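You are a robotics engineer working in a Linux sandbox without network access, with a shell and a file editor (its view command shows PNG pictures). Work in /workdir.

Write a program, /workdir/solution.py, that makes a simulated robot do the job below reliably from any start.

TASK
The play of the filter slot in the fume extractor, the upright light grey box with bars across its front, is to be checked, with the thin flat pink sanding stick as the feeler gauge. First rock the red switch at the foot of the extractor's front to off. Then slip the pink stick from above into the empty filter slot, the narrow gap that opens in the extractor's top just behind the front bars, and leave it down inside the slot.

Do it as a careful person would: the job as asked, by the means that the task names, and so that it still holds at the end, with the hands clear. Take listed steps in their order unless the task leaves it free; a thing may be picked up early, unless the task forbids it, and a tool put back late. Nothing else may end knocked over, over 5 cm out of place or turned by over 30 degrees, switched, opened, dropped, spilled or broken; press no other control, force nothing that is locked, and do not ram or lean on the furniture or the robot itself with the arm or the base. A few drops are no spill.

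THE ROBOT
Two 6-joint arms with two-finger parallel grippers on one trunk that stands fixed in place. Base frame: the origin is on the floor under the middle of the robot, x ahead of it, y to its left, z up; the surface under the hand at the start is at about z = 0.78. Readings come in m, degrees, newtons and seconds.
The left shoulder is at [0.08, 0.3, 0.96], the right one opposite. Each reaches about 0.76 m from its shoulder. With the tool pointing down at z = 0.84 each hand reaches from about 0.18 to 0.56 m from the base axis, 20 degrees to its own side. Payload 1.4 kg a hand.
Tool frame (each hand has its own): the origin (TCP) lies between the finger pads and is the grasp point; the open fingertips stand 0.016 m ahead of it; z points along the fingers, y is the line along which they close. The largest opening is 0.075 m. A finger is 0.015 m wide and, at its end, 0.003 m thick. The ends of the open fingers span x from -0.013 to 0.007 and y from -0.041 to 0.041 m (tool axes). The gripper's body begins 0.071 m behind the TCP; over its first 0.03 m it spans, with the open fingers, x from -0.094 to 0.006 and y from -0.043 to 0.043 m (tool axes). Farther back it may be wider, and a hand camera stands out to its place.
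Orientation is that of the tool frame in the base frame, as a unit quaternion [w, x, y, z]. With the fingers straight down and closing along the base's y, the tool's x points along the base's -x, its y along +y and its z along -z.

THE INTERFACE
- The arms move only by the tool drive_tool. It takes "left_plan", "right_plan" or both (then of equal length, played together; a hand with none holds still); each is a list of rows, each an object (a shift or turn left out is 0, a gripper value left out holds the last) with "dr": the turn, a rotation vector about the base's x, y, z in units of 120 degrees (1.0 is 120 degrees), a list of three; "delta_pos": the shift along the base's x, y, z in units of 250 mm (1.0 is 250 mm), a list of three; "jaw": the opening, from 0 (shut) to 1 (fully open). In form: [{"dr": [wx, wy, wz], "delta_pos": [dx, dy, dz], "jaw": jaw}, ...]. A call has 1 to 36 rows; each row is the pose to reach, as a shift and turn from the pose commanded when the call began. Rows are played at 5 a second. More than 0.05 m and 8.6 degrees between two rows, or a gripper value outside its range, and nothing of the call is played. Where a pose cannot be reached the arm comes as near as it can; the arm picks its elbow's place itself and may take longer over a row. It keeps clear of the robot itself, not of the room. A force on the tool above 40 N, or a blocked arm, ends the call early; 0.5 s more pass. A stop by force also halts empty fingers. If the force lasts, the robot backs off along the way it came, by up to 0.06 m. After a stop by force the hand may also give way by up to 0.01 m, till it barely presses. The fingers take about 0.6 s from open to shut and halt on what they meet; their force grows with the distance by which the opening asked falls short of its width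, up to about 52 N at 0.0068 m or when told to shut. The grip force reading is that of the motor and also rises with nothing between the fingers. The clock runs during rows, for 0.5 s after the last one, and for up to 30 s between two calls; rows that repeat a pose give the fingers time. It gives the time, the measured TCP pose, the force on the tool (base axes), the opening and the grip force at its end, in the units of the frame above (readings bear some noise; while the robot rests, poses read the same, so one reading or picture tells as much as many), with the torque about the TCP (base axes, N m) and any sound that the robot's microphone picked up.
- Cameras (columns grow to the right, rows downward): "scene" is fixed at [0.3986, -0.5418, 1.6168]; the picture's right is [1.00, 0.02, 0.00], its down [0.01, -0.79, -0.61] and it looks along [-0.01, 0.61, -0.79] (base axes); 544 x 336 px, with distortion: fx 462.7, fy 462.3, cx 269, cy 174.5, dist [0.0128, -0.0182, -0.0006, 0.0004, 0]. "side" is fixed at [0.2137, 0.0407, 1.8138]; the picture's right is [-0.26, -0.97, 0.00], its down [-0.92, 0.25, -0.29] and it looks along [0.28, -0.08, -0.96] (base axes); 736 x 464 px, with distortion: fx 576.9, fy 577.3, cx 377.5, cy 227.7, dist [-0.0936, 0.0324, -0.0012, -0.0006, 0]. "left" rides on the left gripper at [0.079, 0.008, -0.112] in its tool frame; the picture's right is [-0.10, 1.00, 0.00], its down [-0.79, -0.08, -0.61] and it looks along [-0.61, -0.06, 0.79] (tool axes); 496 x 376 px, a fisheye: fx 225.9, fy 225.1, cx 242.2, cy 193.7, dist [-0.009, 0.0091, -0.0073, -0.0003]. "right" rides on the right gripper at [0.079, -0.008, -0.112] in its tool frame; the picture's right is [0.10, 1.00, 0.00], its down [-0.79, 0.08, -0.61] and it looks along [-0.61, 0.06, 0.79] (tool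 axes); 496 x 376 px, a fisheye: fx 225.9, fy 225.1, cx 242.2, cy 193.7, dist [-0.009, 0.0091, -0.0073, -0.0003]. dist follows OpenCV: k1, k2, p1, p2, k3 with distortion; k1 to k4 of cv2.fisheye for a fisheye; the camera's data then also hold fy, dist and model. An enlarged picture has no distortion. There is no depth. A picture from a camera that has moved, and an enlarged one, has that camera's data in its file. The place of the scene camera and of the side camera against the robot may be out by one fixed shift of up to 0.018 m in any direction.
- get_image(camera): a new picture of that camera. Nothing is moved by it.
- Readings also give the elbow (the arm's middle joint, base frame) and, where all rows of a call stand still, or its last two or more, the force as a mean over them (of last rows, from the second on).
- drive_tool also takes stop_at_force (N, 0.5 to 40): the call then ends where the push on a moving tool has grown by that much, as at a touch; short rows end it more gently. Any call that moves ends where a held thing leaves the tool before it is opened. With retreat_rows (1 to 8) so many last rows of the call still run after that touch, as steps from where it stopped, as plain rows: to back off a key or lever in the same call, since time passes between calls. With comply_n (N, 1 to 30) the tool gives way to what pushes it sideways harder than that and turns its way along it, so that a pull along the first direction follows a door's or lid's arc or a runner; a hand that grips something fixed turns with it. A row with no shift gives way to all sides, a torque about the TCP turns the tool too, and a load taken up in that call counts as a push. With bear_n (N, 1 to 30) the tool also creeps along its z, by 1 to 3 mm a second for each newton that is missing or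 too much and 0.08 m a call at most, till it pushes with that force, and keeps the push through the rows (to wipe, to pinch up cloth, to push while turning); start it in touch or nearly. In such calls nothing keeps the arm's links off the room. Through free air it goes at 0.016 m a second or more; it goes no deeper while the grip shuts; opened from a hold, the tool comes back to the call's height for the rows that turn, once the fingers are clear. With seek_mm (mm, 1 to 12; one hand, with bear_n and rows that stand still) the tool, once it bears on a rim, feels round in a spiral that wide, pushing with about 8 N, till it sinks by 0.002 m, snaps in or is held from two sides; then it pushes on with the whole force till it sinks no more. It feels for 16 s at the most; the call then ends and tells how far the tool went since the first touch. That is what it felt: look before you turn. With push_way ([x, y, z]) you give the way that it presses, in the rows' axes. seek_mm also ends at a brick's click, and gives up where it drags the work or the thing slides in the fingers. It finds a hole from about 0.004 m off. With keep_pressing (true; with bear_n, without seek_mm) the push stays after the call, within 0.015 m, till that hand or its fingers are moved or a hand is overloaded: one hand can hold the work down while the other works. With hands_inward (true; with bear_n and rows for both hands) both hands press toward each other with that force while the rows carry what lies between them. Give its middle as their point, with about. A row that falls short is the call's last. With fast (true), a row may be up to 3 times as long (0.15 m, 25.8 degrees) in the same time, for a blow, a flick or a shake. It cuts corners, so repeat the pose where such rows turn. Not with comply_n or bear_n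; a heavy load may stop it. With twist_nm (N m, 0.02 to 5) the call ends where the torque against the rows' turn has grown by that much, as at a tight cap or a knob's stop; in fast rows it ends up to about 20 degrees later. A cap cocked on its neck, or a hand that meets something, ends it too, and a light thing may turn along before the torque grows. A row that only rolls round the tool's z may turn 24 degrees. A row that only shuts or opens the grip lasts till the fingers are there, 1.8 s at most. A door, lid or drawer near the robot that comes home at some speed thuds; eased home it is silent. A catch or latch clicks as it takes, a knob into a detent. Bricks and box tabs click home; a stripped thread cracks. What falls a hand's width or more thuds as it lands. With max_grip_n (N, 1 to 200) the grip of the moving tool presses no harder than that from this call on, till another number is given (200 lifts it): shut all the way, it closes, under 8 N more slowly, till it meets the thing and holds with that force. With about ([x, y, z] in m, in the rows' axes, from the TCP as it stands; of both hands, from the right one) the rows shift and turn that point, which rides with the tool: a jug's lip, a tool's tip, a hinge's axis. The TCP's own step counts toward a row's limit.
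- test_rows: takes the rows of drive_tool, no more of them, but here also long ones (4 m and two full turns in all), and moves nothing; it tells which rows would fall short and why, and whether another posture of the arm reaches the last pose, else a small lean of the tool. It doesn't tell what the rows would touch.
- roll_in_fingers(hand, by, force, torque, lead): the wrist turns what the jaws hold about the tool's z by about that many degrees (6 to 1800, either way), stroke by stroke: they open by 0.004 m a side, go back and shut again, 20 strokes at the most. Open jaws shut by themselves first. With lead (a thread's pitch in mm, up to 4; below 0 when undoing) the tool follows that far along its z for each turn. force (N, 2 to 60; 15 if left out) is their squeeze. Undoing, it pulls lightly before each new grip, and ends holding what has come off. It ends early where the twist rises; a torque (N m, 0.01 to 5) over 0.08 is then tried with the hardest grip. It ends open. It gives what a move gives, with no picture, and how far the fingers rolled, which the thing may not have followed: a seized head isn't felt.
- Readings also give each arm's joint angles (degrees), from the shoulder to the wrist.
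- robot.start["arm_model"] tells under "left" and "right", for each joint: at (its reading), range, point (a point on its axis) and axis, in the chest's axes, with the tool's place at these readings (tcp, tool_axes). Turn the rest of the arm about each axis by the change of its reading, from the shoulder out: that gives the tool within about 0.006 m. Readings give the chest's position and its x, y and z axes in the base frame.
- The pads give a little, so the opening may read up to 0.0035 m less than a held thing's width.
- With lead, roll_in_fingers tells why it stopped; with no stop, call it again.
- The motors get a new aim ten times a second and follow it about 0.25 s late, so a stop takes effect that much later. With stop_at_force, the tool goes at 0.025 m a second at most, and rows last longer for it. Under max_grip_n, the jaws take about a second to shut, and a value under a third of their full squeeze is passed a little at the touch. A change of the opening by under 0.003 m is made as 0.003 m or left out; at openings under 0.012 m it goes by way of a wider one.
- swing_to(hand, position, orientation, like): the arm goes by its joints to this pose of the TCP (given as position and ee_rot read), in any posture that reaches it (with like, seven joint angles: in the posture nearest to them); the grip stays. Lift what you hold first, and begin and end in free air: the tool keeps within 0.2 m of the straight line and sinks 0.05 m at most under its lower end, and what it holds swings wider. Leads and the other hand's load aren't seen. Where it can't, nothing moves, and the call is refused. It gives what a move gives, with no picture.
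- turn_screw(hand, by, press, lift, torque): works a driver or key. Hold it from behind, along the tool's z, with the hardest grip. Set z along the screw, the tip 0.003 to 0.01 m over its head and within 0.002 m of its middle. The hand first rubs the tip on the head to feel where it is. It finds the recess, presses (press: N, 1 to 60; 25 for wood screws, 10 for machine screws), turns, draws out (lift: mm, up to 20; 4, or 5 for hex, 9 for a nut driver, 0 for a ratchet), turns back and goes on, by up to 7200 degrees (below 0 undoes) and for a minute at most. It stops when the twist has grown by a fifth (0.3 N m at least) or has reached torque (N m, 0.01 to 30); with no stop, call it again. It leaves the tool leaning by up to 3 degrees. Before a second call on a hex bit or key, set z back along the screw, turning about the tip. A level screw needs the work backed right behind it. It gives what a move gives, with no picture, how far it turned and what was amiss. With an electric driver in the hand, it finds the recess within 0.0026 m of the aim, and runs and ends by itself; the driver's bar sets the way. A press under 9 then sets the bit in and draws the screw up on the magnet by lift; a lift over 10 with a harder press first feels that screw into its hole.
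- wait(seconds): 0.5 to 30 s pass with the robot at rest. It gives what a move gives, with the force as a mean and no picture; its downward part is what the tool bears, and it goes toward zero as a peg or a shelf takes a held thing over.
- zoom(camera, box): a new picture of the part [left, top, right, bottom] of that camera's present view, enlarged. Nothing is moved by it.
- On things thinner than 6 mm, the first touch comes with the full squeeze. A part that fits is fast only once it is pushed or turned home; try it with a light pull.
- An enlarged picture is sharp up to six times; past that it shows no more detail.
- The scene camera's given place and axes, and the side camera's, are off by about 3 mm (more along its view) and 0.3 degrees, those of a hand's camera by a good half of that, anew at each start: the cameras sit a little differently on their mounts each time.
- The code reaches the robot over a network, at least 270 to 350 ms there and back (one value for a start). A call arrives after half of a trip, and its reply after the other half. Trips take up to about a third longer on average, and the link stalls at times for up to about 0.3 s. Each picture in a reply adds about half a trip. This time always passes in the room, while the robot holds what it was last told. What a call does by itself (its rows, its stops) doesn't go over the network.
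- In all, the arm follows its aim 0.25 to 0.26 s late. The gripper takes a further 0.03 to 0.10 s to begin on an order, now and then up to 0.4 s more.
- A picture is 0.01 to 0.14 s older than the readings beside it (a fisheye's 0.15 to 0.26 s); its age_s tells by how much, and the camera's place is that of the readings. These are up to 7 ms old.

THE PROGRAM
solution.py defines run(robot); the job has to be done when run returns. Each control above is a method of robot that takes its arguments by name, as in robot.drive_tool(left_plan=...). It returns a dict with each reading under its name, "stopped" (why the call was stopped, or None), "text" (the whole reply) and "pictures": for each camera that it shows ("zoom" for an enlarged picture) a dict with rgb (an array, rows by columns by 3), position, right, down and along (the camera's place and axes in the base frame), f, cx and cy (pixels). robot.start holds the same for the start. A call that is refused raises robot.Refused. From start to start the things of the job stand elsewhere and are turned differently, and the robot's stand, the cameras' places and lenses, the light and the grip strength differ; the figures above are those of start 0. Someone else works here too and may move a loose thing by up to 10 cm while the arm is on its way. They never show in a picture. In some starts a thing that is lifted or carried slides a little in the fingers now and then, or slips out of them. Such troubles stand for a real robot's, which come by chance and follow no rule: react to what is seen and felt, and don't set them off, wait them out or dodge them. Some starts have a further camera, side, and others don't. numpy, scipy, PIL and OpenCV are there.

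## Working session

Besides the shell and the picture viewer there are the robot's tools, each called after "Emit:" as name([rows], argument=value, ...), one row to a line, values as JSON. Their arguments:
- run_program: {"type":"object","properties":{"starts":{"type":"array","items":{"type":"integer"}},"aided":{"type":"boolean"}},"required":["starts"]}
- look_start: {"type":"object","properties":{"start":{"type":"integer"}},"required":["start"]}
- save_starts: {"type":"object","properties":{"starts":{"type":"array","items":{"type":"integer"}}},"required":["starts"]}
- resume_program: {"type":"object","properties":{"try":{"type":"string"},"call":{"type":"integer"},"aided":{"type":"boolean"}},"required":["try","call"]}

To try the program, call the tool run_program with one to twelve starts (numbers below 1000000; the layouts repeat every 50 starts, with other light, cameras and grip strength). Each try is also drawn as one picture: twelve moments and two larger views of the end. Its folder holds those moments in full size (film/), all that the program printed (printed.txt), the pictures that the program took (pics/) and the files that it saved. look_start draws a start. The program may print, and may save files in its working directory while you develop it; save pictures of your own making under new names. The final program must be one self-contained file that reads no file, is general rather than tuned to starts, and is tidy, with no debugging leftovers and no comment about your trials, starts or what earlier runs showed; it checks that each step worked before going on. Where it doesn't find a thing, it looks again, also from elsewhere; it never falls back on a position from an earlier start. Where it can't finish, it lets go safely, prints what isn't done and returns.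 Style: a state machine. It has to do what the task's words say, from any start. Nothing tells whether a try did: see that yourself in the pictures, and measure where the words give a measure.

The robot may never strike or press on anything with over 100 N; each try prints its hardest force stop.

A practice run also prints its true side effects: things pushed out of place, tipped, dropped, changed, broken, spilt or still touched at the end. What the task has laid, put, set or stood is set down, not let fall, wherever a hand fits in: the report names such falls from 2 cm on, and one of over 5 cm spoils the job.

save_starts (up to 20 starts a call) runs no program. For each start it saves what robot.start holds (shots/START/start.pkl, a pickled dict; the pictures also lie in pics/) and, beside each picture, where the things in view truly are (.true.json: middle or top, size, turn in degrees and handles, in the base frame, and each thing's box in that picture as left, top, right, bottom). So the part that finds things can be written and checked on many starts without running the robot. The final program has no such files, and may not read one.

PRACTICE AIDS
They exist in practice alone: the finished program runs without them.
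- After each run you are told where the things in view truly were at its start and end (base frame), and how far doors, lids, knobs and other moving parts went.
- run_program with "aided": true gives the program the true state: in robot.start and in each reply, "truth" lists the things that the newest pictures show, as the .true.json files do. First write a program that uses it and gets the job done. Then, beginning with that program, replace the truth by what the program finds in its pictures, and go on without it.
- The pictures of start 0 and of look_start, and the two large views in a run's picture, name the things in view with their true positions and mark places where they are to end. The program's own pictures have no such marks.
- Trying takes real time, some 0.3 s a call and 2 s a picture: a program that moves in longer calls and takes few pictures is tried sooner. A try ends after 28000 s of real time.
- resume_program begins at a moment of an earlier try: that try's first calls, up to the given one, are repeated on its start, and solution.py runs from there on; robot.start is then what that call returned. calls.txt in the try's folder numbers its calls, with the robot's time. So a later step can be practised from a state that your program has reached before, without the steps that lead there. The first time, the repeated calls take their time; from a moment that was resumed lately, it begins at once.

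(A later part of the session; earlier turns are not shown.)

```bash
cd /workdir && cat src/a_geom.py src/c_view.py src/d_fit.py src/e_things.py
```

```text
import contextlib
import itertools

import cv2
import numpy as np
from scipy.linalg import block_diag
from scipy.spatial.transform import Rotation

# --------------------------------------------------------------------------
# Geometry
# --------------------------------------------------------------------------

UP = np.array([0.0, 0.0, 1.0])
DOWN = np.diag([-1.0, 1.0, -1.0])       # the tool with its fingers straight down


def turn(vector):
    """The rotation matrix of a rotation vector in degrees."""
    return cv2.Rodrigues(np.radians(np.asarray(vector, float)))[0]


def turn_of(matrix):
    """The rotation vector, in degrees, of a rotation matrix."""
    return Rotation.from_matrix(matrix).as_rotvec(degrees=True)


def rx(angle):
    return turn([angle, 0, 0])


def ry(angle):
    return turn([0, angle, 0])


def rz(angle):
    return turn([0, 0, angle])


def pose(rotation=None, place=(0, 0, 0)):
    frame = np.eye(4)
    if rotation is not None:
        frame[:3, :3] = rotation
    frame[:3, 3] = place
    return frame


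def inverse(frame):
    return pose(frame[:3, :3].T, -frame[:3, :3].T @ frame[:3, 3])


def carry(frame, points):
    return np.asarray(points, float) @ frame[:3, :3].T + frame[:3, 3]


def shifted(frame, shift):
    return pose(frame[:3, :3], frame[:3, 3] + shift)


def turned(frame, rotation, pivot):
    return pose(rotation, pivot - rotation @ pivot) @ frame


def unit(vectors):
    vectors = np.asarray(vectors, float)
    return vectors / (np.linalg.norm(vectors, axis=-1, keepdims=True) + 1e-12)


def squared_up(matrix):
    left, _, right = np.linalg.svd(matrix)
    return left @ right


def heading(vector):
    return np.degrees(np.arctan2(vector[1], vector[0]))


def ramp(values, start, full):
    """0 at `start` and beyond, rising to 1 at `full`."""
    return np.clip((values - start) / (full - start), 0, 1)


def corners(low, high):
    return np.array(list(itertools.product(*zip(low, high))), float)


def box_distance(points, low, high):
    outside = np.maximum(np.asarray(low) - points, points - np.asarray(high))
    return np.linalg.norm(np.maximum(outside, 0), axis=-1)


# --------------------------------------------------------------------------
# Pictures
# --------------------------------------------------------------------------

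def magenta(colours):
    """1 for grey and brown, more for pink, less for yellow and blue, in warm light as in cold."""
    red, green, blue = np.moveaxis(np.maximum(colours, 1), -1, 0)
    return red * blue / green ** 2


class View:
    """One picture with its camera. `frame` is the camera's reported pose."""

    def __init__(self, picture):
        self.rgb = np.ascontiguousarray(picture["rgb"], np.uint8)
        self.size = np.array(self.rgb.shape[1::-1])
        self.focal = np.array([picture["f"], picture.get("fy") or picture["f"]], float)
        self.centre = np.array([picture["cx"], picture["cy"]], float)
        self.model = picture.get("model")
        self.dist = picture.get("dist")
        axes = np.stack([picture["right"], picture["down"], picture["along"]], 1)
        self.frame = pose(squared_up(axes), picture["position"])
        self.smooth = cv2.GaussianBlur(self.rgb.astype(np.float32), (0, 0), 0.6)
        tones = magenta(self.smooth[::4, ::4])
        self.tint = np.median(np.r_[tones[np.abs(tones - 1) < 0.12], 1.0])
        self.clear = np.zeros(self.rgb.shape[:2], np.uint8)
        self.clear[2:-2, 2:-2] = 1
        if self.model == "fisheye":
            lit = cv2.blur(self.smooth.max(2), (3, 3)) > 12
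            rows, cols = np.indices(lit.shape)
            radius = np.hypot(cols - self.centre[0], rows - self.centre[1]).astype(int)
            share = np.bincount(radius.ravel(), lit.ravel()) / np.bincount(radius.ravel())
            self.clear[radius > np.flatnonzero(share > 0.5).max() - 4] = 0
        self.maps = None

    def project(self, points):
        """Pixels of points given in the camera's axes."""
        flat, depth = points[..., :2], points[..., 2:]
        if self.model == "fisheye":
            radius = np.linalg.norm(flat, axis=-1, keepdims=True) + 1e-9
            angle = np.minimum(np.arctan2(radius, depth), 1.5)
            gain = np.polyval([*self.dist[::-1], 1.0], angle * angle)
            flat = flat * (angle * gain / radius)
        else:
            flat = flat / np.maximum(depth, 1e-3)
            if self.model == "radial":
                k1, k2, p1, p2, k3 = self.dist
                x, y = flat[..., 0], flat[..., 1]
                r2 = np.minimum(x * x + y * y, 1.0)
                gain = 1 + r2 * (k1 + r2 * (k2 + r2 * k3))
                flat = np.stack([x * gain + 2 * p1 * x * y + p2 * (r2 + 2 * x * x),
                                 y * gain + 2 * p2 * x * y + p1 * (r2 + 2 * y * y)], -1)
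        return self.centre + self.focal * flat

    def rays(self, pixels):
        """Unit rays, in the camera's axes, through pixels."""
        pixels = np.atleast_2d(pixels).astype(float)
        flat = (pixels - self.centre) / self.focal
        for _ in range(6):
            if self.model == "fisheye":
                angle = np.linalg.norm(flat, axis=1, keepdims=True) + 1e-9
                rays = np.hstack([flat * np.sin(angle) / angle, np.cos(angle)])
            else:
                rays = unit(np.hstack([flat, np.ones((len(flat), 1))]))
            flat = flat + (pixels - self.project(rays)) / self.focal
        return rays

    def on_level(self, pixels, height, camera):
        """Where the rays through pixels meet a level, for a camera pose."""
        rays = self.rays(pixels) @ camera[:3, :3].T
        reach = (height - camera[2, 3]) / np.minimum(rays[:, 2], -1e-3)
        return camera[:3, 3] + rays * reach[:, None]

    def pick(self, image, pixels):
        """The nearest pixels' values, held to the picture's border."""
        spot = np.clip(np.rint(pixels), 0, self.size - 1).astype(int)
        return image[spot[..., 1], spot[..., 0]]

    def colours(self, pixels):
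        """Colours between pixels; `pixels` has the shape (m, n, 2)."""
        return cv2.remap(self.smooth, pixels.astype(np.float32), None, cv2.INTER_CUBIC,
                         borderMode=cv2.BORDER_REPLICATE)

    def patch(self, place, xs, ys, zs):
        """The colours on a flat grid in a pose's axes, and which of them are in view."""
        pixels = self.project(carry(place, np.stack(np.meshgrid(xs, ys, zs), -1).squeeze()))
        return self.colours(pixels), self.pick(self.clear, pixels) > 0

    def outline(self, points):
        """The mask of the convex solid on these points (camera's axes)."""
        steps = np.linspace(0, 1, 7)[:, None, None, None]
        dense = (points[None, :, None] * steps + points[None, None] * (1 - steps)).reshape(-1, 3)
        pixels = np.clip(self.project(dense[dense[:, 2] > 0.005]), -3000, 3000)
        mask = np.zeros_like(self.clear)
        if len(pixels) > 2:
            cv2.fillConvexPoly(mask, cv2.convexHull(np.rint(pixels).astype(np.int32)), 1)
        return mask

    def hide(self, points, margin=4):
        """Leave out what a convex solid (camera's axes) covers."""
        grown = cv2.dilate(self.outline(points), np.ones((2 * margin + 1,) * 2, np.uint8))
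        self.clear[grown > 0] = 0

    def edge_distances(self):
        """Per edge direction, each pixel's distance to the nearest such edge."""
        if self.maps is None:
            root = np.sqrt(np.maximum(self.smooth, 0)) * 16
            dx, dy = (cv2.Sobel(root, cv2.CV_32F, a, 1 - a) for a in (1, 0))
            best = np.argmax(dx * dx + dy * dy, 2)[..., None]
            dx, dy = (np.take_along_axis(d, best, 2)[..., 0] for d in (dx, dy))
            edges = cv2.Canny(dx.astype(np.int16), dy.astype(np.int16), 25, 50,
                              L2gradient=True) > 0
            angle = np.arctan2(dy, dx)
            maps = []
            for k in range(EDGE_BINS):
                near = np.abs(np.sin(angle - k * np.pi / EDGE_BINS)) < 0.3
                maps.append(cv2.distanceTransform((~(edges & near)).astype(np.uint8),
                                                  cv2.DIST_L2, 3))
            self.maps = np.stack(maps)
        return self.maps


# --------------------------------------------------------------------------
# Fitting a known shape to the edges in a picture
# --------------------------------------------------------------------------

EDGE_BINS = 12


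class Shape:
    """Rounded boxes (low, high, radius) and dark rods along y (x, z, half length, radius).

    `rim` is the width of a light border, which can't be told from a brighter background.
    """

    def __init__(self, boxes, rods=(), spacing=0.008, rim=0.0):
        self.solids = [(np.array(low), np.array(high)) for low, high, _ in boxes]
        self.rim = rim
        rows = []
        for low, high, radius in boxes:
            for axis, sign_a, sign_b in itertools.product(range(3), (-1, 1), (-1, 1)):
                a, b = [k for k in range(3) if k != axis]
                length = high[axis] - low[axis] - 2 * radius
                count = int(np.ceil(length / spacing))
                for k in range(count):
                    point = np.zeros(3)
                    point[axis] = low[axis] + radius + (k + 0.5) * length / count
                    point[a] = (high if sign_a > 0 else low)[a] - sign_a * radius
                    point[b] = (high if sign_b > 0 else low)[b] - sign_b * radius
                    rows.append([*point, *np.eye(3)[axis], *sign_a * np.eye(3)[a],
                                 *sign_b * np.eye(3)[b], radius, 0])
        for x, z, half, radius in rods:
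            for y, side in itertools.product(np.linspace(-half, half, 12), (-1, 1)):
                rows.append([x, y, z, 0, 1, 0, 0, 0, 0, 0, 0, 0, radius, side])
        rows = np.array(rows)
        self.core, self.along, self.face_a, self.face_b = np.split(rows[:, :12], 4, 1)
        self.radius, self.rod_side = rows[:, 12:13], rows[:, 13]

    def hidden(self, points, eye):
        """Which points a box hides from an eye, all in the shape's axes."""
        way = eye - points
        way[np.abs(way) < 1e-9] = 1e-9
        hit = np.zeros(len(points), bool)
        for low, high in self.solids:
            near, far = (low - points) / way, (high - points) / way
            enter, leave = np.minimum(near, far).max(1), np.maximum(near, far).min(1)
            hit |= (enter < leave) & (leave > 0) & (enter < 1)
        return hit

    def edges(self, eye):
        """All edge points as seen from an eye, their outward ways and their weights."""
        look = eye - self.core
        shown = ((np.sum(look * self.face_a, 1) > self.radius[:, 0]).astype(int)
                 + (np.sum(look * self.face_b, 1) > self.radius[:, 0]))
        middle = unit(self.face_a + self.face_b)
        across = unit(np.cross(self.along, look))
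        rod = self.rod_side != 0
        across *= np.where(rod, self.rod_side, np.sign(np.sum(across * middle, 1)))[:, None]
        points = self.core + self.radius * np.where((shown == 2)[:, None], middle, across)
        probe = points + np.where(rod[:, None], 0, (0.45 * self.radius + 0.0005) * middle)
        weight = np.where(rod, 0.5, np.choose(shown, [0.0, 1.0, 0.3]))
        return points, across, weight * ~self.hidden(probe, eye)


class Outline:
    """The edge points of a shape that a view should show, for a pose in the camera's axes."""

    def __init__(self, shape, view, place):
        points, across, weight = shape.edges(inverse(place)[:3, 3])
        seen = carry(place, points)
        pixels = view.project(seen)
        along = view.project(seen + 0.001 * shape.along @ place[:3, :3].T) - pixels
        outward = view.project(seen + 0.001 * across @ place[:3, :3].T) - pixels
        normals = unit(along[:, ::-1] * [1, -1])
        per_mm = np.sum(normals * outward, 1)
        normals *= np.sign(per_mm)[:, None]
        stretch = np.linalg.norm(along, axis=1) / (np.linalg.norm(outward, axis=1) + 1e-9)
        weight = weight * np.minimum(1.0, 1.5 * stretch)
        self.keep = (weight > 0) & (view.pick(view.clear, pixels) > 0) & (seen[:, 2] > 0.01)
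        self.share = weight[self.keep].sum() / (weight.sum() + 1e-9)
        self.points, self.pixels, self.normals = (a[self.keep] for a in (seen, pixels, normals))
        self.weight, self.dark = weight[self.keep], shape.rod_side[self.keep] != 0
        self.rim = 1000 * shape.rim * np.abs(per_mm[self.keep])

    def match(self, view, reach):
        """Per point: the offset along its normal to the best edge, and that edge's strength."""
        offsets = np.arange(-np.ceil(reach) - 1.5, np.ceil(reach) + 1.6, 0.5)
        line = self.pixels[:, None] + offsets[None, :, None] * self.normals[:, None]
        beside = (self.normals[:, ::-1] * [1, -1])[:, None]
        profile = sum(view.colours(line + k * beside) for k in (-1.5, 0, 1.5)) / 3
        slope = profile[:, 2:] - profile[:, :-2]
        level = np.sqrt(np.maximum(profile.mean((1, 2)), 20) / 100)[:, None]
        strength = np.where(self.dark[:, None], np.maximum(slope.mean(2), 0),
                            np.sqrt(np.mean(slope * slope, 2))) / level
        before, here, after = strength[:, :-2], strength[:, 1:-1], strength[:, 2:]
        peak = (here > before) & (here >= after)
        spot = offsets[2:-2] + 0.25 * (before - after) / np.minimum(before - 2 * here + after,
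                                                                     -1e-6)
        sure = np.clip((here - 1.5) / 6, 0, 1) * peak
        merit = sure * np.sqrt(np.minimum(here, 30)) * np.exp(-2 * (offsets[2:-2] / reach) ** 2)
        best = np.arange(len(merit)), np.argmax(merit, 1)
        brighter = slope.mean(2)[:, 1:-1][best] > 0
        return np.clip(spot[best], -reach - 1, reach + 1) + brighter * self.rim, sure[best]

    def slopes(self, view, pivot):
        """How the points move along their normals per degree of turn and per mm of shift."""
        ways = [np.cross(np.radians(axis), self.points - pivot) for axis in np.eye(3)]
        ways += [np.broadcast_to(0.001 * axis, self.points.shape) for axis in np.eye(3)]
        moved = view.project(self.points + 0.01 * np.stack(ways)) - self.pixels
        return 100 * np.sum(moved * self.normals, 2).T


def refine(shape, view, place, doubt=(6.0, 15.0), reaches=(6, 4, 3, 2, 1.5, 1.5)):
    """Settle a shape's pose (camera's axes) on the picture's edges; gives pose and quality.

    `doubt` holds the degrees and the mm by which the pose may be off, each as one number or
    as three for the shape's axes.
    """
    first, quality = place, 0.0
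    prior = block_diag(*((first[:3, :3] / np.square(part)) @ first[:3, :3].T for part in doubt))
    for reach in reaches:
        outline = Outline(shape, view, place)
        if len(outline.weight) < 12:
            return place, 0.0
        offset, sure = outline.match(view, reach)
        slopes = outline.slopes(view, place[:3, 3])
        strayed = np.r_[turn_of(place[:3, :3] @ first[:3, :3].T),
                        1000 * (place[:3, 3] - first[:3, 3])]
        step = np.zeros(6)
        for spread in (0.6 * reach, 0.4 * reach, 0.3 * reach):
            weight = outline.weight * sure / (1 + ((offset - slopes @ step) / spread) ** 2) ** 2
            step = np.linalg.solve((slopes.T * weight) @ slopes + prior,
                                   (slopes.T * weight) @ offset - prior @ strayed)
        place = pose(turn(step[:3]) @ place[:3, :3], place[:3, 3] + step[3:] / 1000)
        close = np.exp(-((offset - slopes @ step) / 0.8) ** 2)
        quality = np.sum(outline.weight * sure * close) / outline.weight.sum()
    return place, quality


def scatter(shape, view, place, pivot, doubt, count=1500, rounds=5):
    """Search round a pose for the picture's edges; gives distinct (cost, pose), best first.

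    `doubt` holds the degrees of turn about the pivot, the mm of shift, and the mm of
    further shift along the line of sight to the pivot.
    """
    outline = Outline(shape, view, place)
    if len(outline.weight) < 30:
        return []
    dice = np.random.default_rng(0)
    chosen = dice.choice(len(outline.weight), min(200, len(outline.weight)), replace=False,
                         p=outline.weight / outline.weight.sum())
    points, normals = outline.points[chosen] - pivot, outline.normals[chosen]
    bins = np.rint(np.arctan2(normals[:, 1], normals[:, 0]) * EDGE_BINS / np.pi).astype(int)
    maps, spread = view.edge_distances(), np.repeat(doubt, (3, 3, 1))
    tries = dice.normal(size=(count, 7))
    for k in range(rounds):
        moves = tries * spread
        turns = Rotation.from_rotvec(moves[:, :3], degrees=True).as_matrix()
        shifts = (moves[:, 3:6] + moves[:, 6:] * unit(pivot)) / 1000
        pixels = view.project(points @ turns.transpose(0, 2, 1) + pivot + shifts[:, None])
        spot = np.clip(np.rint(pixels), 0, view.size - 1).astype(int)
        gap = np.minimum(maps[bins % EDGE_BINS, spot[..., 1], spot[..., 0]] / (9 * 0.75 ** k), 1)
        cost = np.where(view.pick(view.clear, pixels) > 0, gap, 0.7).mean(1)
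        order = np.argsort(cost + 0.004 * np.sum(tries ** 2, 1))
        if k < rounds - 1:
            parents = tries[order[:count // 25]]
            tries = np.repeat(parents, 25, 0)
            tries += dice.normal(size=tries.shape) * 0.3 * 0.65 ** k
            tries[::25] = parents
    found = []
    for k in order[:150]:
        if all(np.abs(pixels[k] - pixels[j]).mean() > 1.5 for j in found):
            found.append(k)
    return [(cost[k], shifted(turned(place, turns[k], pivot), shifts[k])) for k in found[:5]]


# --------------------------------------------------------------------------
# The things of the job
# --------------------------------------------------------------------------

BENCH = 0.78                            # rough height of the bench, for the first looks

# The extractor's axes: origin under its middle, x from its front to its back, z up.
CASE = np.array([-0.045, -0.1, 0.0]), np.array([0.045, 0.1, 0.205])
EXTRACTOR = Shape(
    boxes=[([-0.045, -0.1, 0.0007], [0.045, 0.1, 0.0412], 0.0024),
           ([-0.045, 0.0884, 0.0412], [0.045, 0.1, 0.1955], 0.0019),
           ([-0.045, -0.1, 0.0412], [0.045, -0.0884, 0.1955], 0.0019),
           ([-0.0171, -0.1, 0.1965], [0.045, 0.1, 0.205], 0.0015)],
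    rods=[(x, 0.056 + 0.0312 * k, 0.08, 0.0015) for x in (-0.042, -0.015) for k in range(5)])
FRONT_FRAME = np.array([(-0.045, y, z) for y in np.linspace(-0.04, 0.09, 14) for z in (0.012, 0.03)]
                       + [(-0.045, y, z) for y in (-0.094, 0.094)
                          for z in np.linspace(0.05, 0.185, 10)])
SLOT = np.array([-0.040, -0.088, 0.044]), np.array([-0.017, 0.088, 0.205])
SLOT_MIDDLE = (SLOT[0][0] + SLOT[1][0]) / 2
TOP_BAR = np.array([-0.042, 0.0, 0.1825])
ROCKER_PIVOT = np.array([-0.0465, -0.068, 0.0223])
ROCKER = np.array([-0.0072, -0.0074, -0.0122]), np.array([-0.002, 0.0074, 0.0122])
ROCKER_ON = 12.0                        # degrees about y; off is as far the other way

# The stick's axes: origin in its middle, x along it, z up as it lies.
HALF = np.array([0.07, 0.0095, 0.003])
SPINE = np.linspace(-1, 1, 9)[:, None] * [HALF[0], 0, 0]
STICK_FACE = HALF + [0, 0.00015, 0]     # its upper face as a picture shows it, with the white rim
STICK = Shape([(STICK_FACE * [-1, -1, 0.8], STICK_FACE, 0.0002)], spacing=0.003, rim=0.0003)


def gripper_solids(width):
    """Convex solids (tool axes) that cover what a hand's camera sees of its own gripper."""
    solids = [corners([-0.094, -0.047, -0.1], [0.006, 0.047, -0.062]),
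              corners([-0.075, -0.03, -0.2], [-0.013, 0.03, -0.1])]
    for side in (-1, 1):
        pad = side * width / 2
        solids.append(np.vstack([
            corners([-0.008, pad, 0.016], [0.006, pad + side * 0.003, 0.016]),
            corners([-0.06, pad, -0.065], [0.007, pad + side * 0.028, -0.04])]))
    return solids
```

```bash
cd /workdir && cat src/f_find.py src/g_arm.py src/h_room.py
```

```text
# --------------------------------------------------------------------------
# Finding things
# --------------------------------------------------------------------------

FAIR_FIT, GOOD_FIT, SURE_FIT = 0.42, 0.5, 0.56      # shares of a shape's edges that are borne out


def red_mask(view):
    red, green, blue = np.moveaxis(view.smooth, 2, 0)
    mask = ((red > 1.8 * green) & (red > 1.8 * blue) & (red > 25)).astype(np.uint8)
    return cv2.morphologyEx(mask, cv2.MORPH_CLOSE, np.ones((3, 3), np.uint8))


def plain_front(view, place):
    """Whether the frame round the extractor's bars has one even colour, for a pose of it."""
    pixels = view.project(carry(place, FRONT_FRAME))
    colours = view.pick(view.smooth, pixels)[view.pick(view.clear, pixels) > 0] + 1
    if len(colours) < 6:
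        return False
    light = colours.sum(1)
    hues = colours / light[:, None]
    return np.mean((np.abs(hues - np.median(hues, 0)).max(1) < 0.02)
                   & (np.abs(np.log(light / np.median(light))) < 0.35)) > 0.7


def extractor_fits(view, camera, starts):
    """The upright fits (pose, quality), with enough in view, from poses in the camera's axes."""
    fits = [refine(EXTRACTOR, view, start) for start in starts]
    return [(place, quality) for place, quality in fits
            if (camera @ place)[2, 2] > np.cos(np.radians(12))
            and Outline(EXTRACTOR, view, place).share > 0.25]


def fits_near(view, camera, expected, doubt, count):
    place = inverse(camera) @ expected
    found = scatter(EXTRACTOR, view, place, np.zeros(3), doubt, count)
    return extractor_fits(view, camera, [place, *(start for _, start in found)])


def fits_at_red_spots(view, camera, expected):
    """The extractor's fits with its switch on each red spot of about the right size."""
    face = ROCKER_PIVOT + [ROCKER[0][0] + 0.002, 0, 0]
    _, _, stats, middles = cv2.connectedComponentsWithStats(red_mask(view) & view.clear)
    spots = []
    for area, middle in zip(stats[1:, cv2.CC_STAT_AREA], middles[1:]):
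        spot = view.on_level(middle, BENCH + face[2], camera)[0]
        distance = np.linalg.norm(spot - camera[:3, 3])
        misfit = abs(np.log(area * (distance / view.focal[0]) ** 2 / 3e-4))
        in_range = expected is None or np.linalg.norm(spot - carry(expected, face)) < 0.22
        if in_range and distance < 0.7 and misfit < 1.2:
            spots.append((misfit, distance, *spot))
    starts = []
    for _, distance, *spot in sorted(spots)[:6]:
        pivot = carry(inverse(camera), spot)
        found = []
        for yaw in heading(spot - camera[:3, 3]) + np.arange(-72, 73, 12):
            guess = inverse(camera) @ pose(rz(yaw), spot - rz(yaw) @ face)
            found += scatter(EXTRACTOR, view, guess, pivot, (4.0, 1.5, 70 * distance), 750)[:2]
        starts += [start for _, start in sorted(found, key=lambda start: start[0])[:8]]
    return [fit for fit in extractor_fits(view, camera, starts) if plain_front(view, fit[0])]


def find_extractor(view, camera, expected, least):
    """The extractor's pose in the camera's axes, or None; a weak fit widens the search."""
    fits = [] if expected is None else fits_near(view, camera, expected, (3.5, 10.0, 0.0), 1500)
    if all(quality < SURE_FIT for _, quality in fits):
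        fits += fits_at_red_spots(view, camera, expected)
        if expected is not None:
            fits += fits_near(view, camera, expected, (5.0, 25.0, 0.0), 6000)
    place, quality = max(fits, key=lambda fit: fit[1], default=(None, 0.0))
    return place if quality > least else None


def rocker_angle(view, place):
    """The switch's tilt, from the outline of its red face; None if that isn't seen whole."""
    rounding = 0.001
    core = corners(ROCKER[0] + rounding, ROCKER[1] - rounding)
    pivot = carry(place, ROCKER_PIVOT)
    scale = view.focal[0] / np.linalg.norm(pivot)
    mask = red_mask(view) & view.outline(pivot + corners([-0.018] * 3, [0.018] * 3))
    if mask.sum() < 20:
        return None
    redness = view.smooth[..., 0] - view.smooth[..., 1]
    mask &= redness > 0.3 * np.percentile(redness[mask > 0], 75)
    _, labels, stats, _ = cv2.connectedComponentsWithStats(mask)
    pixels = np.argwhere(labels == 1 + np.argmax(stats[1:, cv2.CC_STAT_AREA]))[:, ::-1]
    ways = np.array([rz(angle)[:2, 0] for angle in range(0, 360, 15)])
    seen = (pixels @ ways.T).max(0) / scale
    free = np.c_[ways, np.ones(len(ways))]
    fits = []
    for angle in range(-20, 21):
        drawn = view.project(carry(place @ pose(ry(angle), ROCKER_PIVOT), core))
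        rest = seen - (drawn @ ways.T).max(0) / scale - rounding
        offset = np.linalg.lstsq(free, rest, rcond=None)[0]
        fits.append((np.std(rest - free @ offset), np.abs(offset).max(), angle))
    misfit, offset, angle = min(fits)
    return angle if misfit < 0.0008 and offset < 0.003 else None


def pinkness(view, colours):
    """From 0 to 1: how far colours of a view have the stick's hue."""
    red, green, blue = np.moveaxis(np.maximum(colours, 1), -1, 0)
    return (ramp(magenta(colours) / view.tint, 1.06, 1.12) * ramp(red / green, 1.9, 1.7)
            * ramp(red / blue, 0.9, 1.0))


def pink_and_glare(view, colours, ground):
    """From 0 to 1: how far colours stand out pink, or white, from a ground with that much red."""
    red, _, blue = np.moveaxis(colours, -1, 0)
    ground = np.clip(ground, 15, 100)
    return (pinkness(view, colours) * ramp(red / ground, 1.2, 1.65),
            ramp(magenta(colours) / view.tint, 0.86, 0.92)
            * ramp(np.minimum(red, blue) / ground, 1.7, 2.1))


def pink_bars(view, bench, cell=0.002):
    """Poses on the bench at which a picture shows a pink bar of the stick's size, best first."""
    xs, ys = np.arange(-0.4, 0.35, cell), np.arange(-0.6, 0.6, cell)
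    colours, seen = view.patch(bench, xs, ys, 2 * HALF[2])
    ground = cv2.medianBlur(np.clip(colours[..., 0], 0, 255).astype(np.uint8), 41)
    pink, glare = pink_and_glare(view, colours, ground)
    likeness = (seen * np.maximum(pink, 0.6 * glare)).astype(np.float32)
    patch = np.stack(np.meshgrid(*[np.arange(-45, 46) * cell] * 2), -1)
    merit, yaws = np.zeros_like(likeness), np.zeros_like(likeness)
    for yaw in range(0, 180, 4):
        along, across = np.moveaxis(np.abs(patch @ rz(yaw)[:2, :2]), -1, 0)
        inner = (along < HALF[0]) & (across < HALF[1] - 0.002)
        outer = (along < HALF[0] + 0.02) & (across < HALF[1] + 0.014)
        outer &= (along > HALF[0] + 0.006) | (across > HALF[1] + 0.005)
        score = cv2.filter2D(likeness, -1, inner / inner.sum() - 1.2 * outer / outer.sum())
        yaws[score > merit] = yaw
        merit = np.maximum(merit, score)
    bars = []
    while len(bars) < 4 and merit.max() > 0.2:
        row, col = np.unravel_index(np.argmax(merit), merit.shape)
        bars.append(bench @ pose(rz(yaws[row, col]), [xs[col], ys[row], HALF[2]]))
        cv2.circle(merit, (int(col), int(row)), int(HALF[0] / cell), 0, -1)
    return bars


def stick_profile(view, place, along):
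    """Per point along a pose's line: is it in view, how pink, and how much a narrow glare."""
    colours, seen = view.patch(place, along, (-0.006, 0.0, 0.006), HALF[2])
    beside, beside_seen = view.patch(place, along, (-0.021, 0.021), HALF[2])
    ground = np.median(beside[beside_seen, 0]) if beside_seen.any() else 0
    pink, glare = np.max(np.array(pink_and_glare(view, colours, ground)) * seen, 1)
    broad = np.max(pink_and_glare(view, beside, ground)[1] * beside_seen, 0)
    return seen.any(0), pink, np.minimum(glare * (1 - broad), 1 - pink)


def stick_run(along, seen, likeness):
    """The stretch of a profile that is like the stick: (misfit in length, middle, scale)."""
    total = np.r_[0, np.cumsum(np.where(seen, likeness - 0.5, -0.001))]
    last = np.argmax(total - np.minimum.accumulate(total))
    first = np.argmin(total[:last + 1])
    if last - first < 60 or first < 6 or last > len(along) - 7:
        return np.inf, 0.0, 1.0
    ends = along[[first, last]]
    shown = [seen[end - 6:end + 6].all() for end in (first, last)]
    if not any(shown):
        return np.inf, 0.0, 1.0
    middle, scale = np.mean((ends + [HALF[0], -HALF[0]])[shown]), 2 * HALF[0] / np.ptp(ends)
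    if all(shown):
        return abs(np.log(scale)), middle, scale
    return 0.04 + max(0.0, -np.log(scale)), middle, 1.0


def fit_lying(view, place, least_pink=0.0):
    """The lying stick near a pose (camera's axes), its ends set where its colour stops; or None."""
    along, doubt = np.arange(-0.13, 0.13, 0.0005), ((0.2, 0.7, 4.0), (10.0, 10.0, 6.0))
    place = max((refine(STICK, view, place @ pose(place=[0, across, 0]), doubt, (8, 6, 4, 3))
                 for across in (0.0, -0.006, 0.006)), key=lambda fit: fit[1])[0]
    for _ in range(2):
        seen, pink, glare = stick_profile(view, place, along)
        misfit, middle, scale = min(stick_run(along, seen, pink + trust * glare)
                                    for trust in (1.0, 0.6, 0.0))
        if misfit > 0.15:
            return None
        place = pose(place[:3, :3], carry(place, [middle, 0, 0]) * scale)
        place, quality = refine(STICK, view, place, doubt, (3, 2, 1.5, 1.5))
    body = seen & (np.abs(along - middle) < HALF[0])
    solid = np.mean((pink + glare)[body]) > 0.8 and np.mean(pink[body]) >= least_pink
    return place if solid and quality > GOOD_FIT else None


def find_stick(view, bench):
    """The stick lying round a pose on the bench, both in the camera's axes; or None."""
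    for bar in pink_bars(view, bench):
        place = fit_lying(view, bar, 0.15)
        if place is not None:
            return place
    return None


def stick_in_slot(view, place):
    """Whether the stick shows behind the extractor's front bars, and not before its foot."""
    def pink_area(x, low, high, cell=0.001):
        colours, seen = view.patch(place, x, np.arange(SLOT[0][1], SLOT[1][1], cell),
                                   np.arange(low, high, cell))
        return np.sum(pinkness(view, colours) * ramp(colours[..., 0], 30, 45) * seen) * cell ** 2

    face = 4 * HALF[0] * HALF[1]
    return (pink_area(SLOT_MIDDLE, SLOT[0][2], SLOT[1][2]) > 0.4 * face
            and pink_area(CASE[0][0], 0.004, SLOT[0][2] - 0.006) < 0.12 * face)


def fit_held(view, place, pivot, swings=(0,)):
    """The held stick's pose (camera's axes), tried swung about its grip; or None."""
    starts = [turned(place, turn(swing * place[:3, 1]), pivot) for swing in swings]
    place, quality = max((refine(STICK, view, start, ((0.5, 5.0, 2.0), 6.0)) for start in starts),
                         key=lambda fit: fit[1])
    return place if quality > GOOD_FIT else None


def levelled(frame):
    return pose(rz(heading(frame[:3, 0])), frame[:3, 3])


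# --------------------------------------------------------------------------
# The arms
# --------------------------------------------------------------------------

class Setback(Exception):
    """A step didn't work out."""


class Linkage:
    """An arm's joints: the tool's pose from their angles, and the other way round."""

    def __init__(self, model, chest):
        limits = np.array(model["range"], float)
        self.free = np.flatnonzero(limits[:, 1] > limits[:, 0])
        self.low, self.high = limits[self.free].T
        self.rest = np.array(model["at"], float)[self.free]
        self.points = carry(chest, np.array(model["point"])[self.free])
        self.axes = unit(np.array(model["axis"])[self.free]) @ chest[:3, :3].T
        self.tool = chest @ pose(squared_up(np.array(model["tool_axes"]).T), model["tcp"])

    def forward(self, angles):
        """The tool's pose, and a point on each joint and its axis."""
        frame, points, axes = np.eye(4), [], []
        for point, axis, angle in zip(self.points, self.axes, angles - self.rest):
            points.append(carry(frame, point))
            axes.append(frame[:3, :3] @ axis)
            rotation = turn(axis * angle)
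            frame = frame @ pose(rotation, point - rotation @ point)
        return frame @ self.tool, np.array(points), np.array(axes)

    def solve(self, goal, angles=None):
        """The angles that reach a pose, or None."""
        angles = self.rest if angles is None else angles
        for _ in range(30):
            tool, points, axes = self.forward(angles)
            twist = cv2.Rodrigues(goal[:3, :3] @ tool[:3, :3].T)[0].ravel()
            miss = np.r_[goal[:3, 3] - tool[:3, 3], 0.2 * twist]
            if np.linalg.norm(miss) < 3e-4:
                return angles
            slopes = np.hstack([np.cross(axes, tool[:3, 3] - points), 0.2 * axes])
            step = np.linalg.solve(slopes @ slopes.T + 1e-4 * np.eye(6), slopes @ miss)
            step *= min(1.0, 0.5 / np.abs(step).max())
            angles = np.clip(angles + np.degrees(step), self.low, self.high)
        return None

    def leeway(self, goal):
        """The degrees that the joints keep from their ends and the elbow from straight."""
        angles = self.solve(goal)
        if angles is None:
            return -1.0
        shoulder, elbow, wrist = self.forward(angles)[1][1:4]
        bend = np.degrees(np.arccos(unit(elbow - shoulder) @ unit(wrist - elbow)))
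        return min(bend - 15, *(angles - self.low), *(self.high - angles))


class Link:
    """Calls to the robot, with its newest readings."""

    def __init__(self, robot):
        self.robot, self.reading = robot, dict(robot.start)

    def call(self, name, **arguments):
        try:
            reply = getattr(self.robot, name)(**arguments)
        except self.robot.Refused as refusal:
            raise Setback(f"the robot refused a call: {refusal}") from None
        self.reading.update(reply)
        return reply


class Hand:
    """One arm with its gripper and camera. Its poses are the readings as corrected by sight."""

    def __init__(self, link, side):
        self.link, self.side = link, side
        self.outward = 1 if side == "left" else -1
        start = link.reading
        chest = pose(squared_up(np.array(start["chest axes"]).T), start["chest position"])
        self.linkage = Linkage(start["arm_model"][side], chest)
        self.mount = inverse(self.read()) @ View(start["pictures"][side]).frame
        self.twist, self.offset = np.eye(3), np.zeros(3)
        self.load = None                # the held stick's pose in the tool's axes

    def reading(self, name):
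        return np.array(self.link.reading[f"{self.side}_{name}"], float)

    def angles(self):
        return self.reading("joint angles")[self.linkage.free]

    def read(self):
        return pose(Rotation.from_quat(np.roll(self.reading("ee_rot"), -1)).as_matrix(),
                    self.reading("position"))

    def as_true(self, tool):
        return pose(self.twist @ tool[:3, :3], tool[:3, 3] + self.offset)

    def as_read(self, tool):
        return pose(self.twist.T @ tool[:3, :3], tool[:3, 3] - self.offset)

    def pose(self):
        return self.as_true(self.read())

    def camera(self):
        return self.pose() @ self.mount

    def correct(self, camera):
        """Take a camera pose that a picture has shown as the true one."""
        tool, read = camera @ inverse(self.mount), self.read()
        self.twist, self.offset = tool[:3, :3] @ read[:3, :3].T, tool[:3, 3] - read[:3, 3]

    def look(self, box=None):
        """A new picture, or an enlarged part of one, with the gripper left out."""
        if box is None:
            view = View(self.link.call("get_image", camera=self.side)["pictures"][self.side])
        else:
            view = View(self.link.call("zoom", camera=self.side, box=box)["pictures"]["zoom"])
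        for solid in gripper_solids(self.reading("width")):
            view.hide(carry(inverse(self.mount), solid), 3)
        return view

    def look_closer(self, view, points, margin):
        """An enlarged picture of the part of a view round points (camera's axes)."""
        pixels = view.project(points)
        box = np.clip([pixels.min(0) - margin, pixels.max(0) + margin], 0, view.size)
        return self.look(box.astype(int).ravel().tolist())

    def play(self, poses, opening=None, **guards):
        """Lead the tool through poses, each taken as a step from the first; tells any stop."""
        rows = [{"delta_pos": list((tool[:3, 3] - poses[0][:3, 3]) / 0.25),
                 "dr": list(turn_of(tool[:3, :3] @ poses[0][:3, :3].T) / 120)}
                for tool in [*poses[1:], poses[-1]]]
        if opening is not None:
            rows = [{**row, "jaw": opening / 0.075} for row in rows]
        reply = self.link.call("drive_tool", **{f"{self.side}_plan": rows}, **guards)
        if self.load is not None and self.reading("width") < HALF[1]:
            self.load = None
            raise Setback("the stick slipped from the fingers")
        return reply["stopped"]

    def step(self, shift, opening=None, rows=1):
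        """Shift the tool from where it was last told to be."""
        self.play([pose(place=k * shift) for k in np.linspace(0, 1, rows + 1)], opening)

    def miss(self, goal):
        """The shift and the turn that are left to a pose."""
        here = self.pose()
        return goal[:3, 3] - here[:3, 3], turn_of(goal[:3, :3] @ here[:3, :3].T)

    def near(self, goal, metres, degrees):
        shift, twist = self.miss(goal)
        return np.linalg.norm(shift) < metres and np.linalg.norm(twist) < degrees

    def move(self, goal, opening=None, pace=0.02, **guards):
        """Go straight to a pose."""
        shift, twist = self.miss(goal)
        count = max(np.linalg.norm(shift) / pace, np.linalg.norm(twist) / 6)
        shares = np.linspace(0, 1, min(int(count) + 2, 35))
        return self.play([pose(turn(twist * k), shift * k) for k in shares], opening, **guards)

    def settle(self, goal, within=0.002, degrees=1.0, rounds=4):
        """Take up, in free air, what the joints' friction has left of the way to a pose."""
        for _ in range(rounds):
            if self.near(goal, within, degrees):
                return
            if self.move(goal) or self.reading("force")[2] > 6.5:
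                raise Setback(f"the {self.side} arm has met something")


# --------------------------------------------------------------------------
# Room to move
# --------------------------------------------------------------------------

# Balls (x, y, z, radius in the tool's axes) round the gripper's body, motor and camera.
BODY = np.array(
    [(x, y, -0.08, 0.026) for x in (-0.073, -0.044, -0.015) for y in (-0.03, 0, 0.03)]
    + [(-0.044, 0, -0.12, 0.038), (-0.044, 0, -0.16, 0.038),
       (0.083, 0, -0.12, 0.028), (0.045, 0, -0.135, 0.02), (0.015, 0, -0.135, 0.02)])
# The same round one finger, with y counted from its pad.
FINGER = np.array([(0, 0.002, 0.012, 0.005), (-0.004, 0.004, 0.002, 0.01),
                   (-0.01, 0.005, -0.013, 0.016), (-0.015, 0.008, -0.038, 0.022),
                   (-0.04, 0.008, -0.04, 0.022)])
# What the arms keep off, as boxes in the extractor's axes: the extractor itself, and the crowded
# parts of the bench behind it and farther off to its sides.
KEEP_OFF = [CASE, ([0.15, -2, 0], [2, 2, 0.2]),
            ([0.07, 0.34, 0], [2, 2, 0.18]), ([0.07, -2, 0], [2, -0.34, 0.18])]


def clearances(hand, extractor, angles, width, load=None):
    """How far an arm in a posture stays from the things on the bench, and from the bench."""
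    tool, joints, axes = hand.linkage.forward(angles)
    balls = [BODY, *((FINGER + [0, width / 2, 0, 0]) * [1, side, 1, 1] for side in (-1, 1))]
    if load is not None:
        balls.append(np.c_[carry(load, 0.9 * SPINE), np.full(len(SPINE), HALF[1])])
    motor = joints[4] + 0.028 * axes[4] * np.sign(axes[4] @ (joints[4] - joints[5]))
    arm = np.vstack([np.linspace(joints[2], joints[3], 6), np.linspace(joints[3], motor, 3)[1:]])
    balls = np.vstack([*balls, np.c_[carry(inverse(tool), arm), np.full(len(arm), 0.042)]])
    middles, radii = carry(inverse(extractor) @ hand.as_true(tool), balls[:, :3]), balls[:, 3]
    return np.array([min(np.min(box_distance(middles, *box) - radii) for box in KEEP_OFF),
                     np.min(middles[:, 2] - radii)])


def route(hand, extractor, goal, width):
    """Postures from the present one to a pose's, with a detour where the direct way is tight."""
    first = hand.angles()
    last = hand.linkage.solve(hand.as_read(goal))
    if last is None:
        raise Setback(f"the {hand.side} hand can't reach its goal")

    def room(angles):
        return clearances(hand, extractor, angles, width, hand.load)

    def shortfall(stops):
        line = np.vstack([np.linspace(a, b, 12) for a, b in zip(stops, stops[1:])])
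        gone = np.r_[0, np.cumsum(np.abs(np.diff(line, axis=0)).max(1))][:, None] / 1500
        wanted = np.minimum(0.035, np.minimum(room(first) + gone, room(last) + gone[-1] - gone))
        return np.max(wanted - [room(angles) for angles in line])

    ways = [[first, last]]
    for back, lift, share in itertools.product((0.0, 0.05, 0.1), (0.04, 0.1), (0.5, 0.15, 0.85)):
        between = first + share * (last - first)
        tool = hand.linkage.forward(between)[0]
        via = hand.linkage.solve(shifted(tool, lift * UP - back * extractor[:3, 0]), between)
        if via is not None:
            ways.append([first, via, last])
    for stops in ways:
        if shortfall(stops) < 0.003:
            return stops
    stops = min(ways, key=shortfall)
    if shortfall(stops) > 0.02:
        raise Setback(f"the {hand.side} hand has no clear way")
    return stops


def travel(hand, extractor, goal, opening=None):
    """Take a hand to a pose through free air, by its joints."""
    stops = route(hand, extractor, goal, max(hand.reading("width"), opening or 0))
    poses = [hand.linkage.forward(stops[0])[0]]
    for a, b in zip(stops, stops[1:]):
        line = [hand.linkage.forward(angles)[0] for angles in np.linspace(a, b, 120)]
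        for tool in line:
            step = inverse(poses[-1]) @ tool
            if (np.linalg.norm(step[:3, 3]) > 0.02 or np.linalg.norm(turn_of(step[:3, :3])) > 5
                    or tool is line[-1]):
                poses.append(tool)
    for k in range(0, len(poses) - 1, 34):
        stopped = hand.play(poses[k:k + 35], opening)
        if stopped:
            raise Setback(f"the {hand.side} hand was stopped on its way: {stopped}")
```

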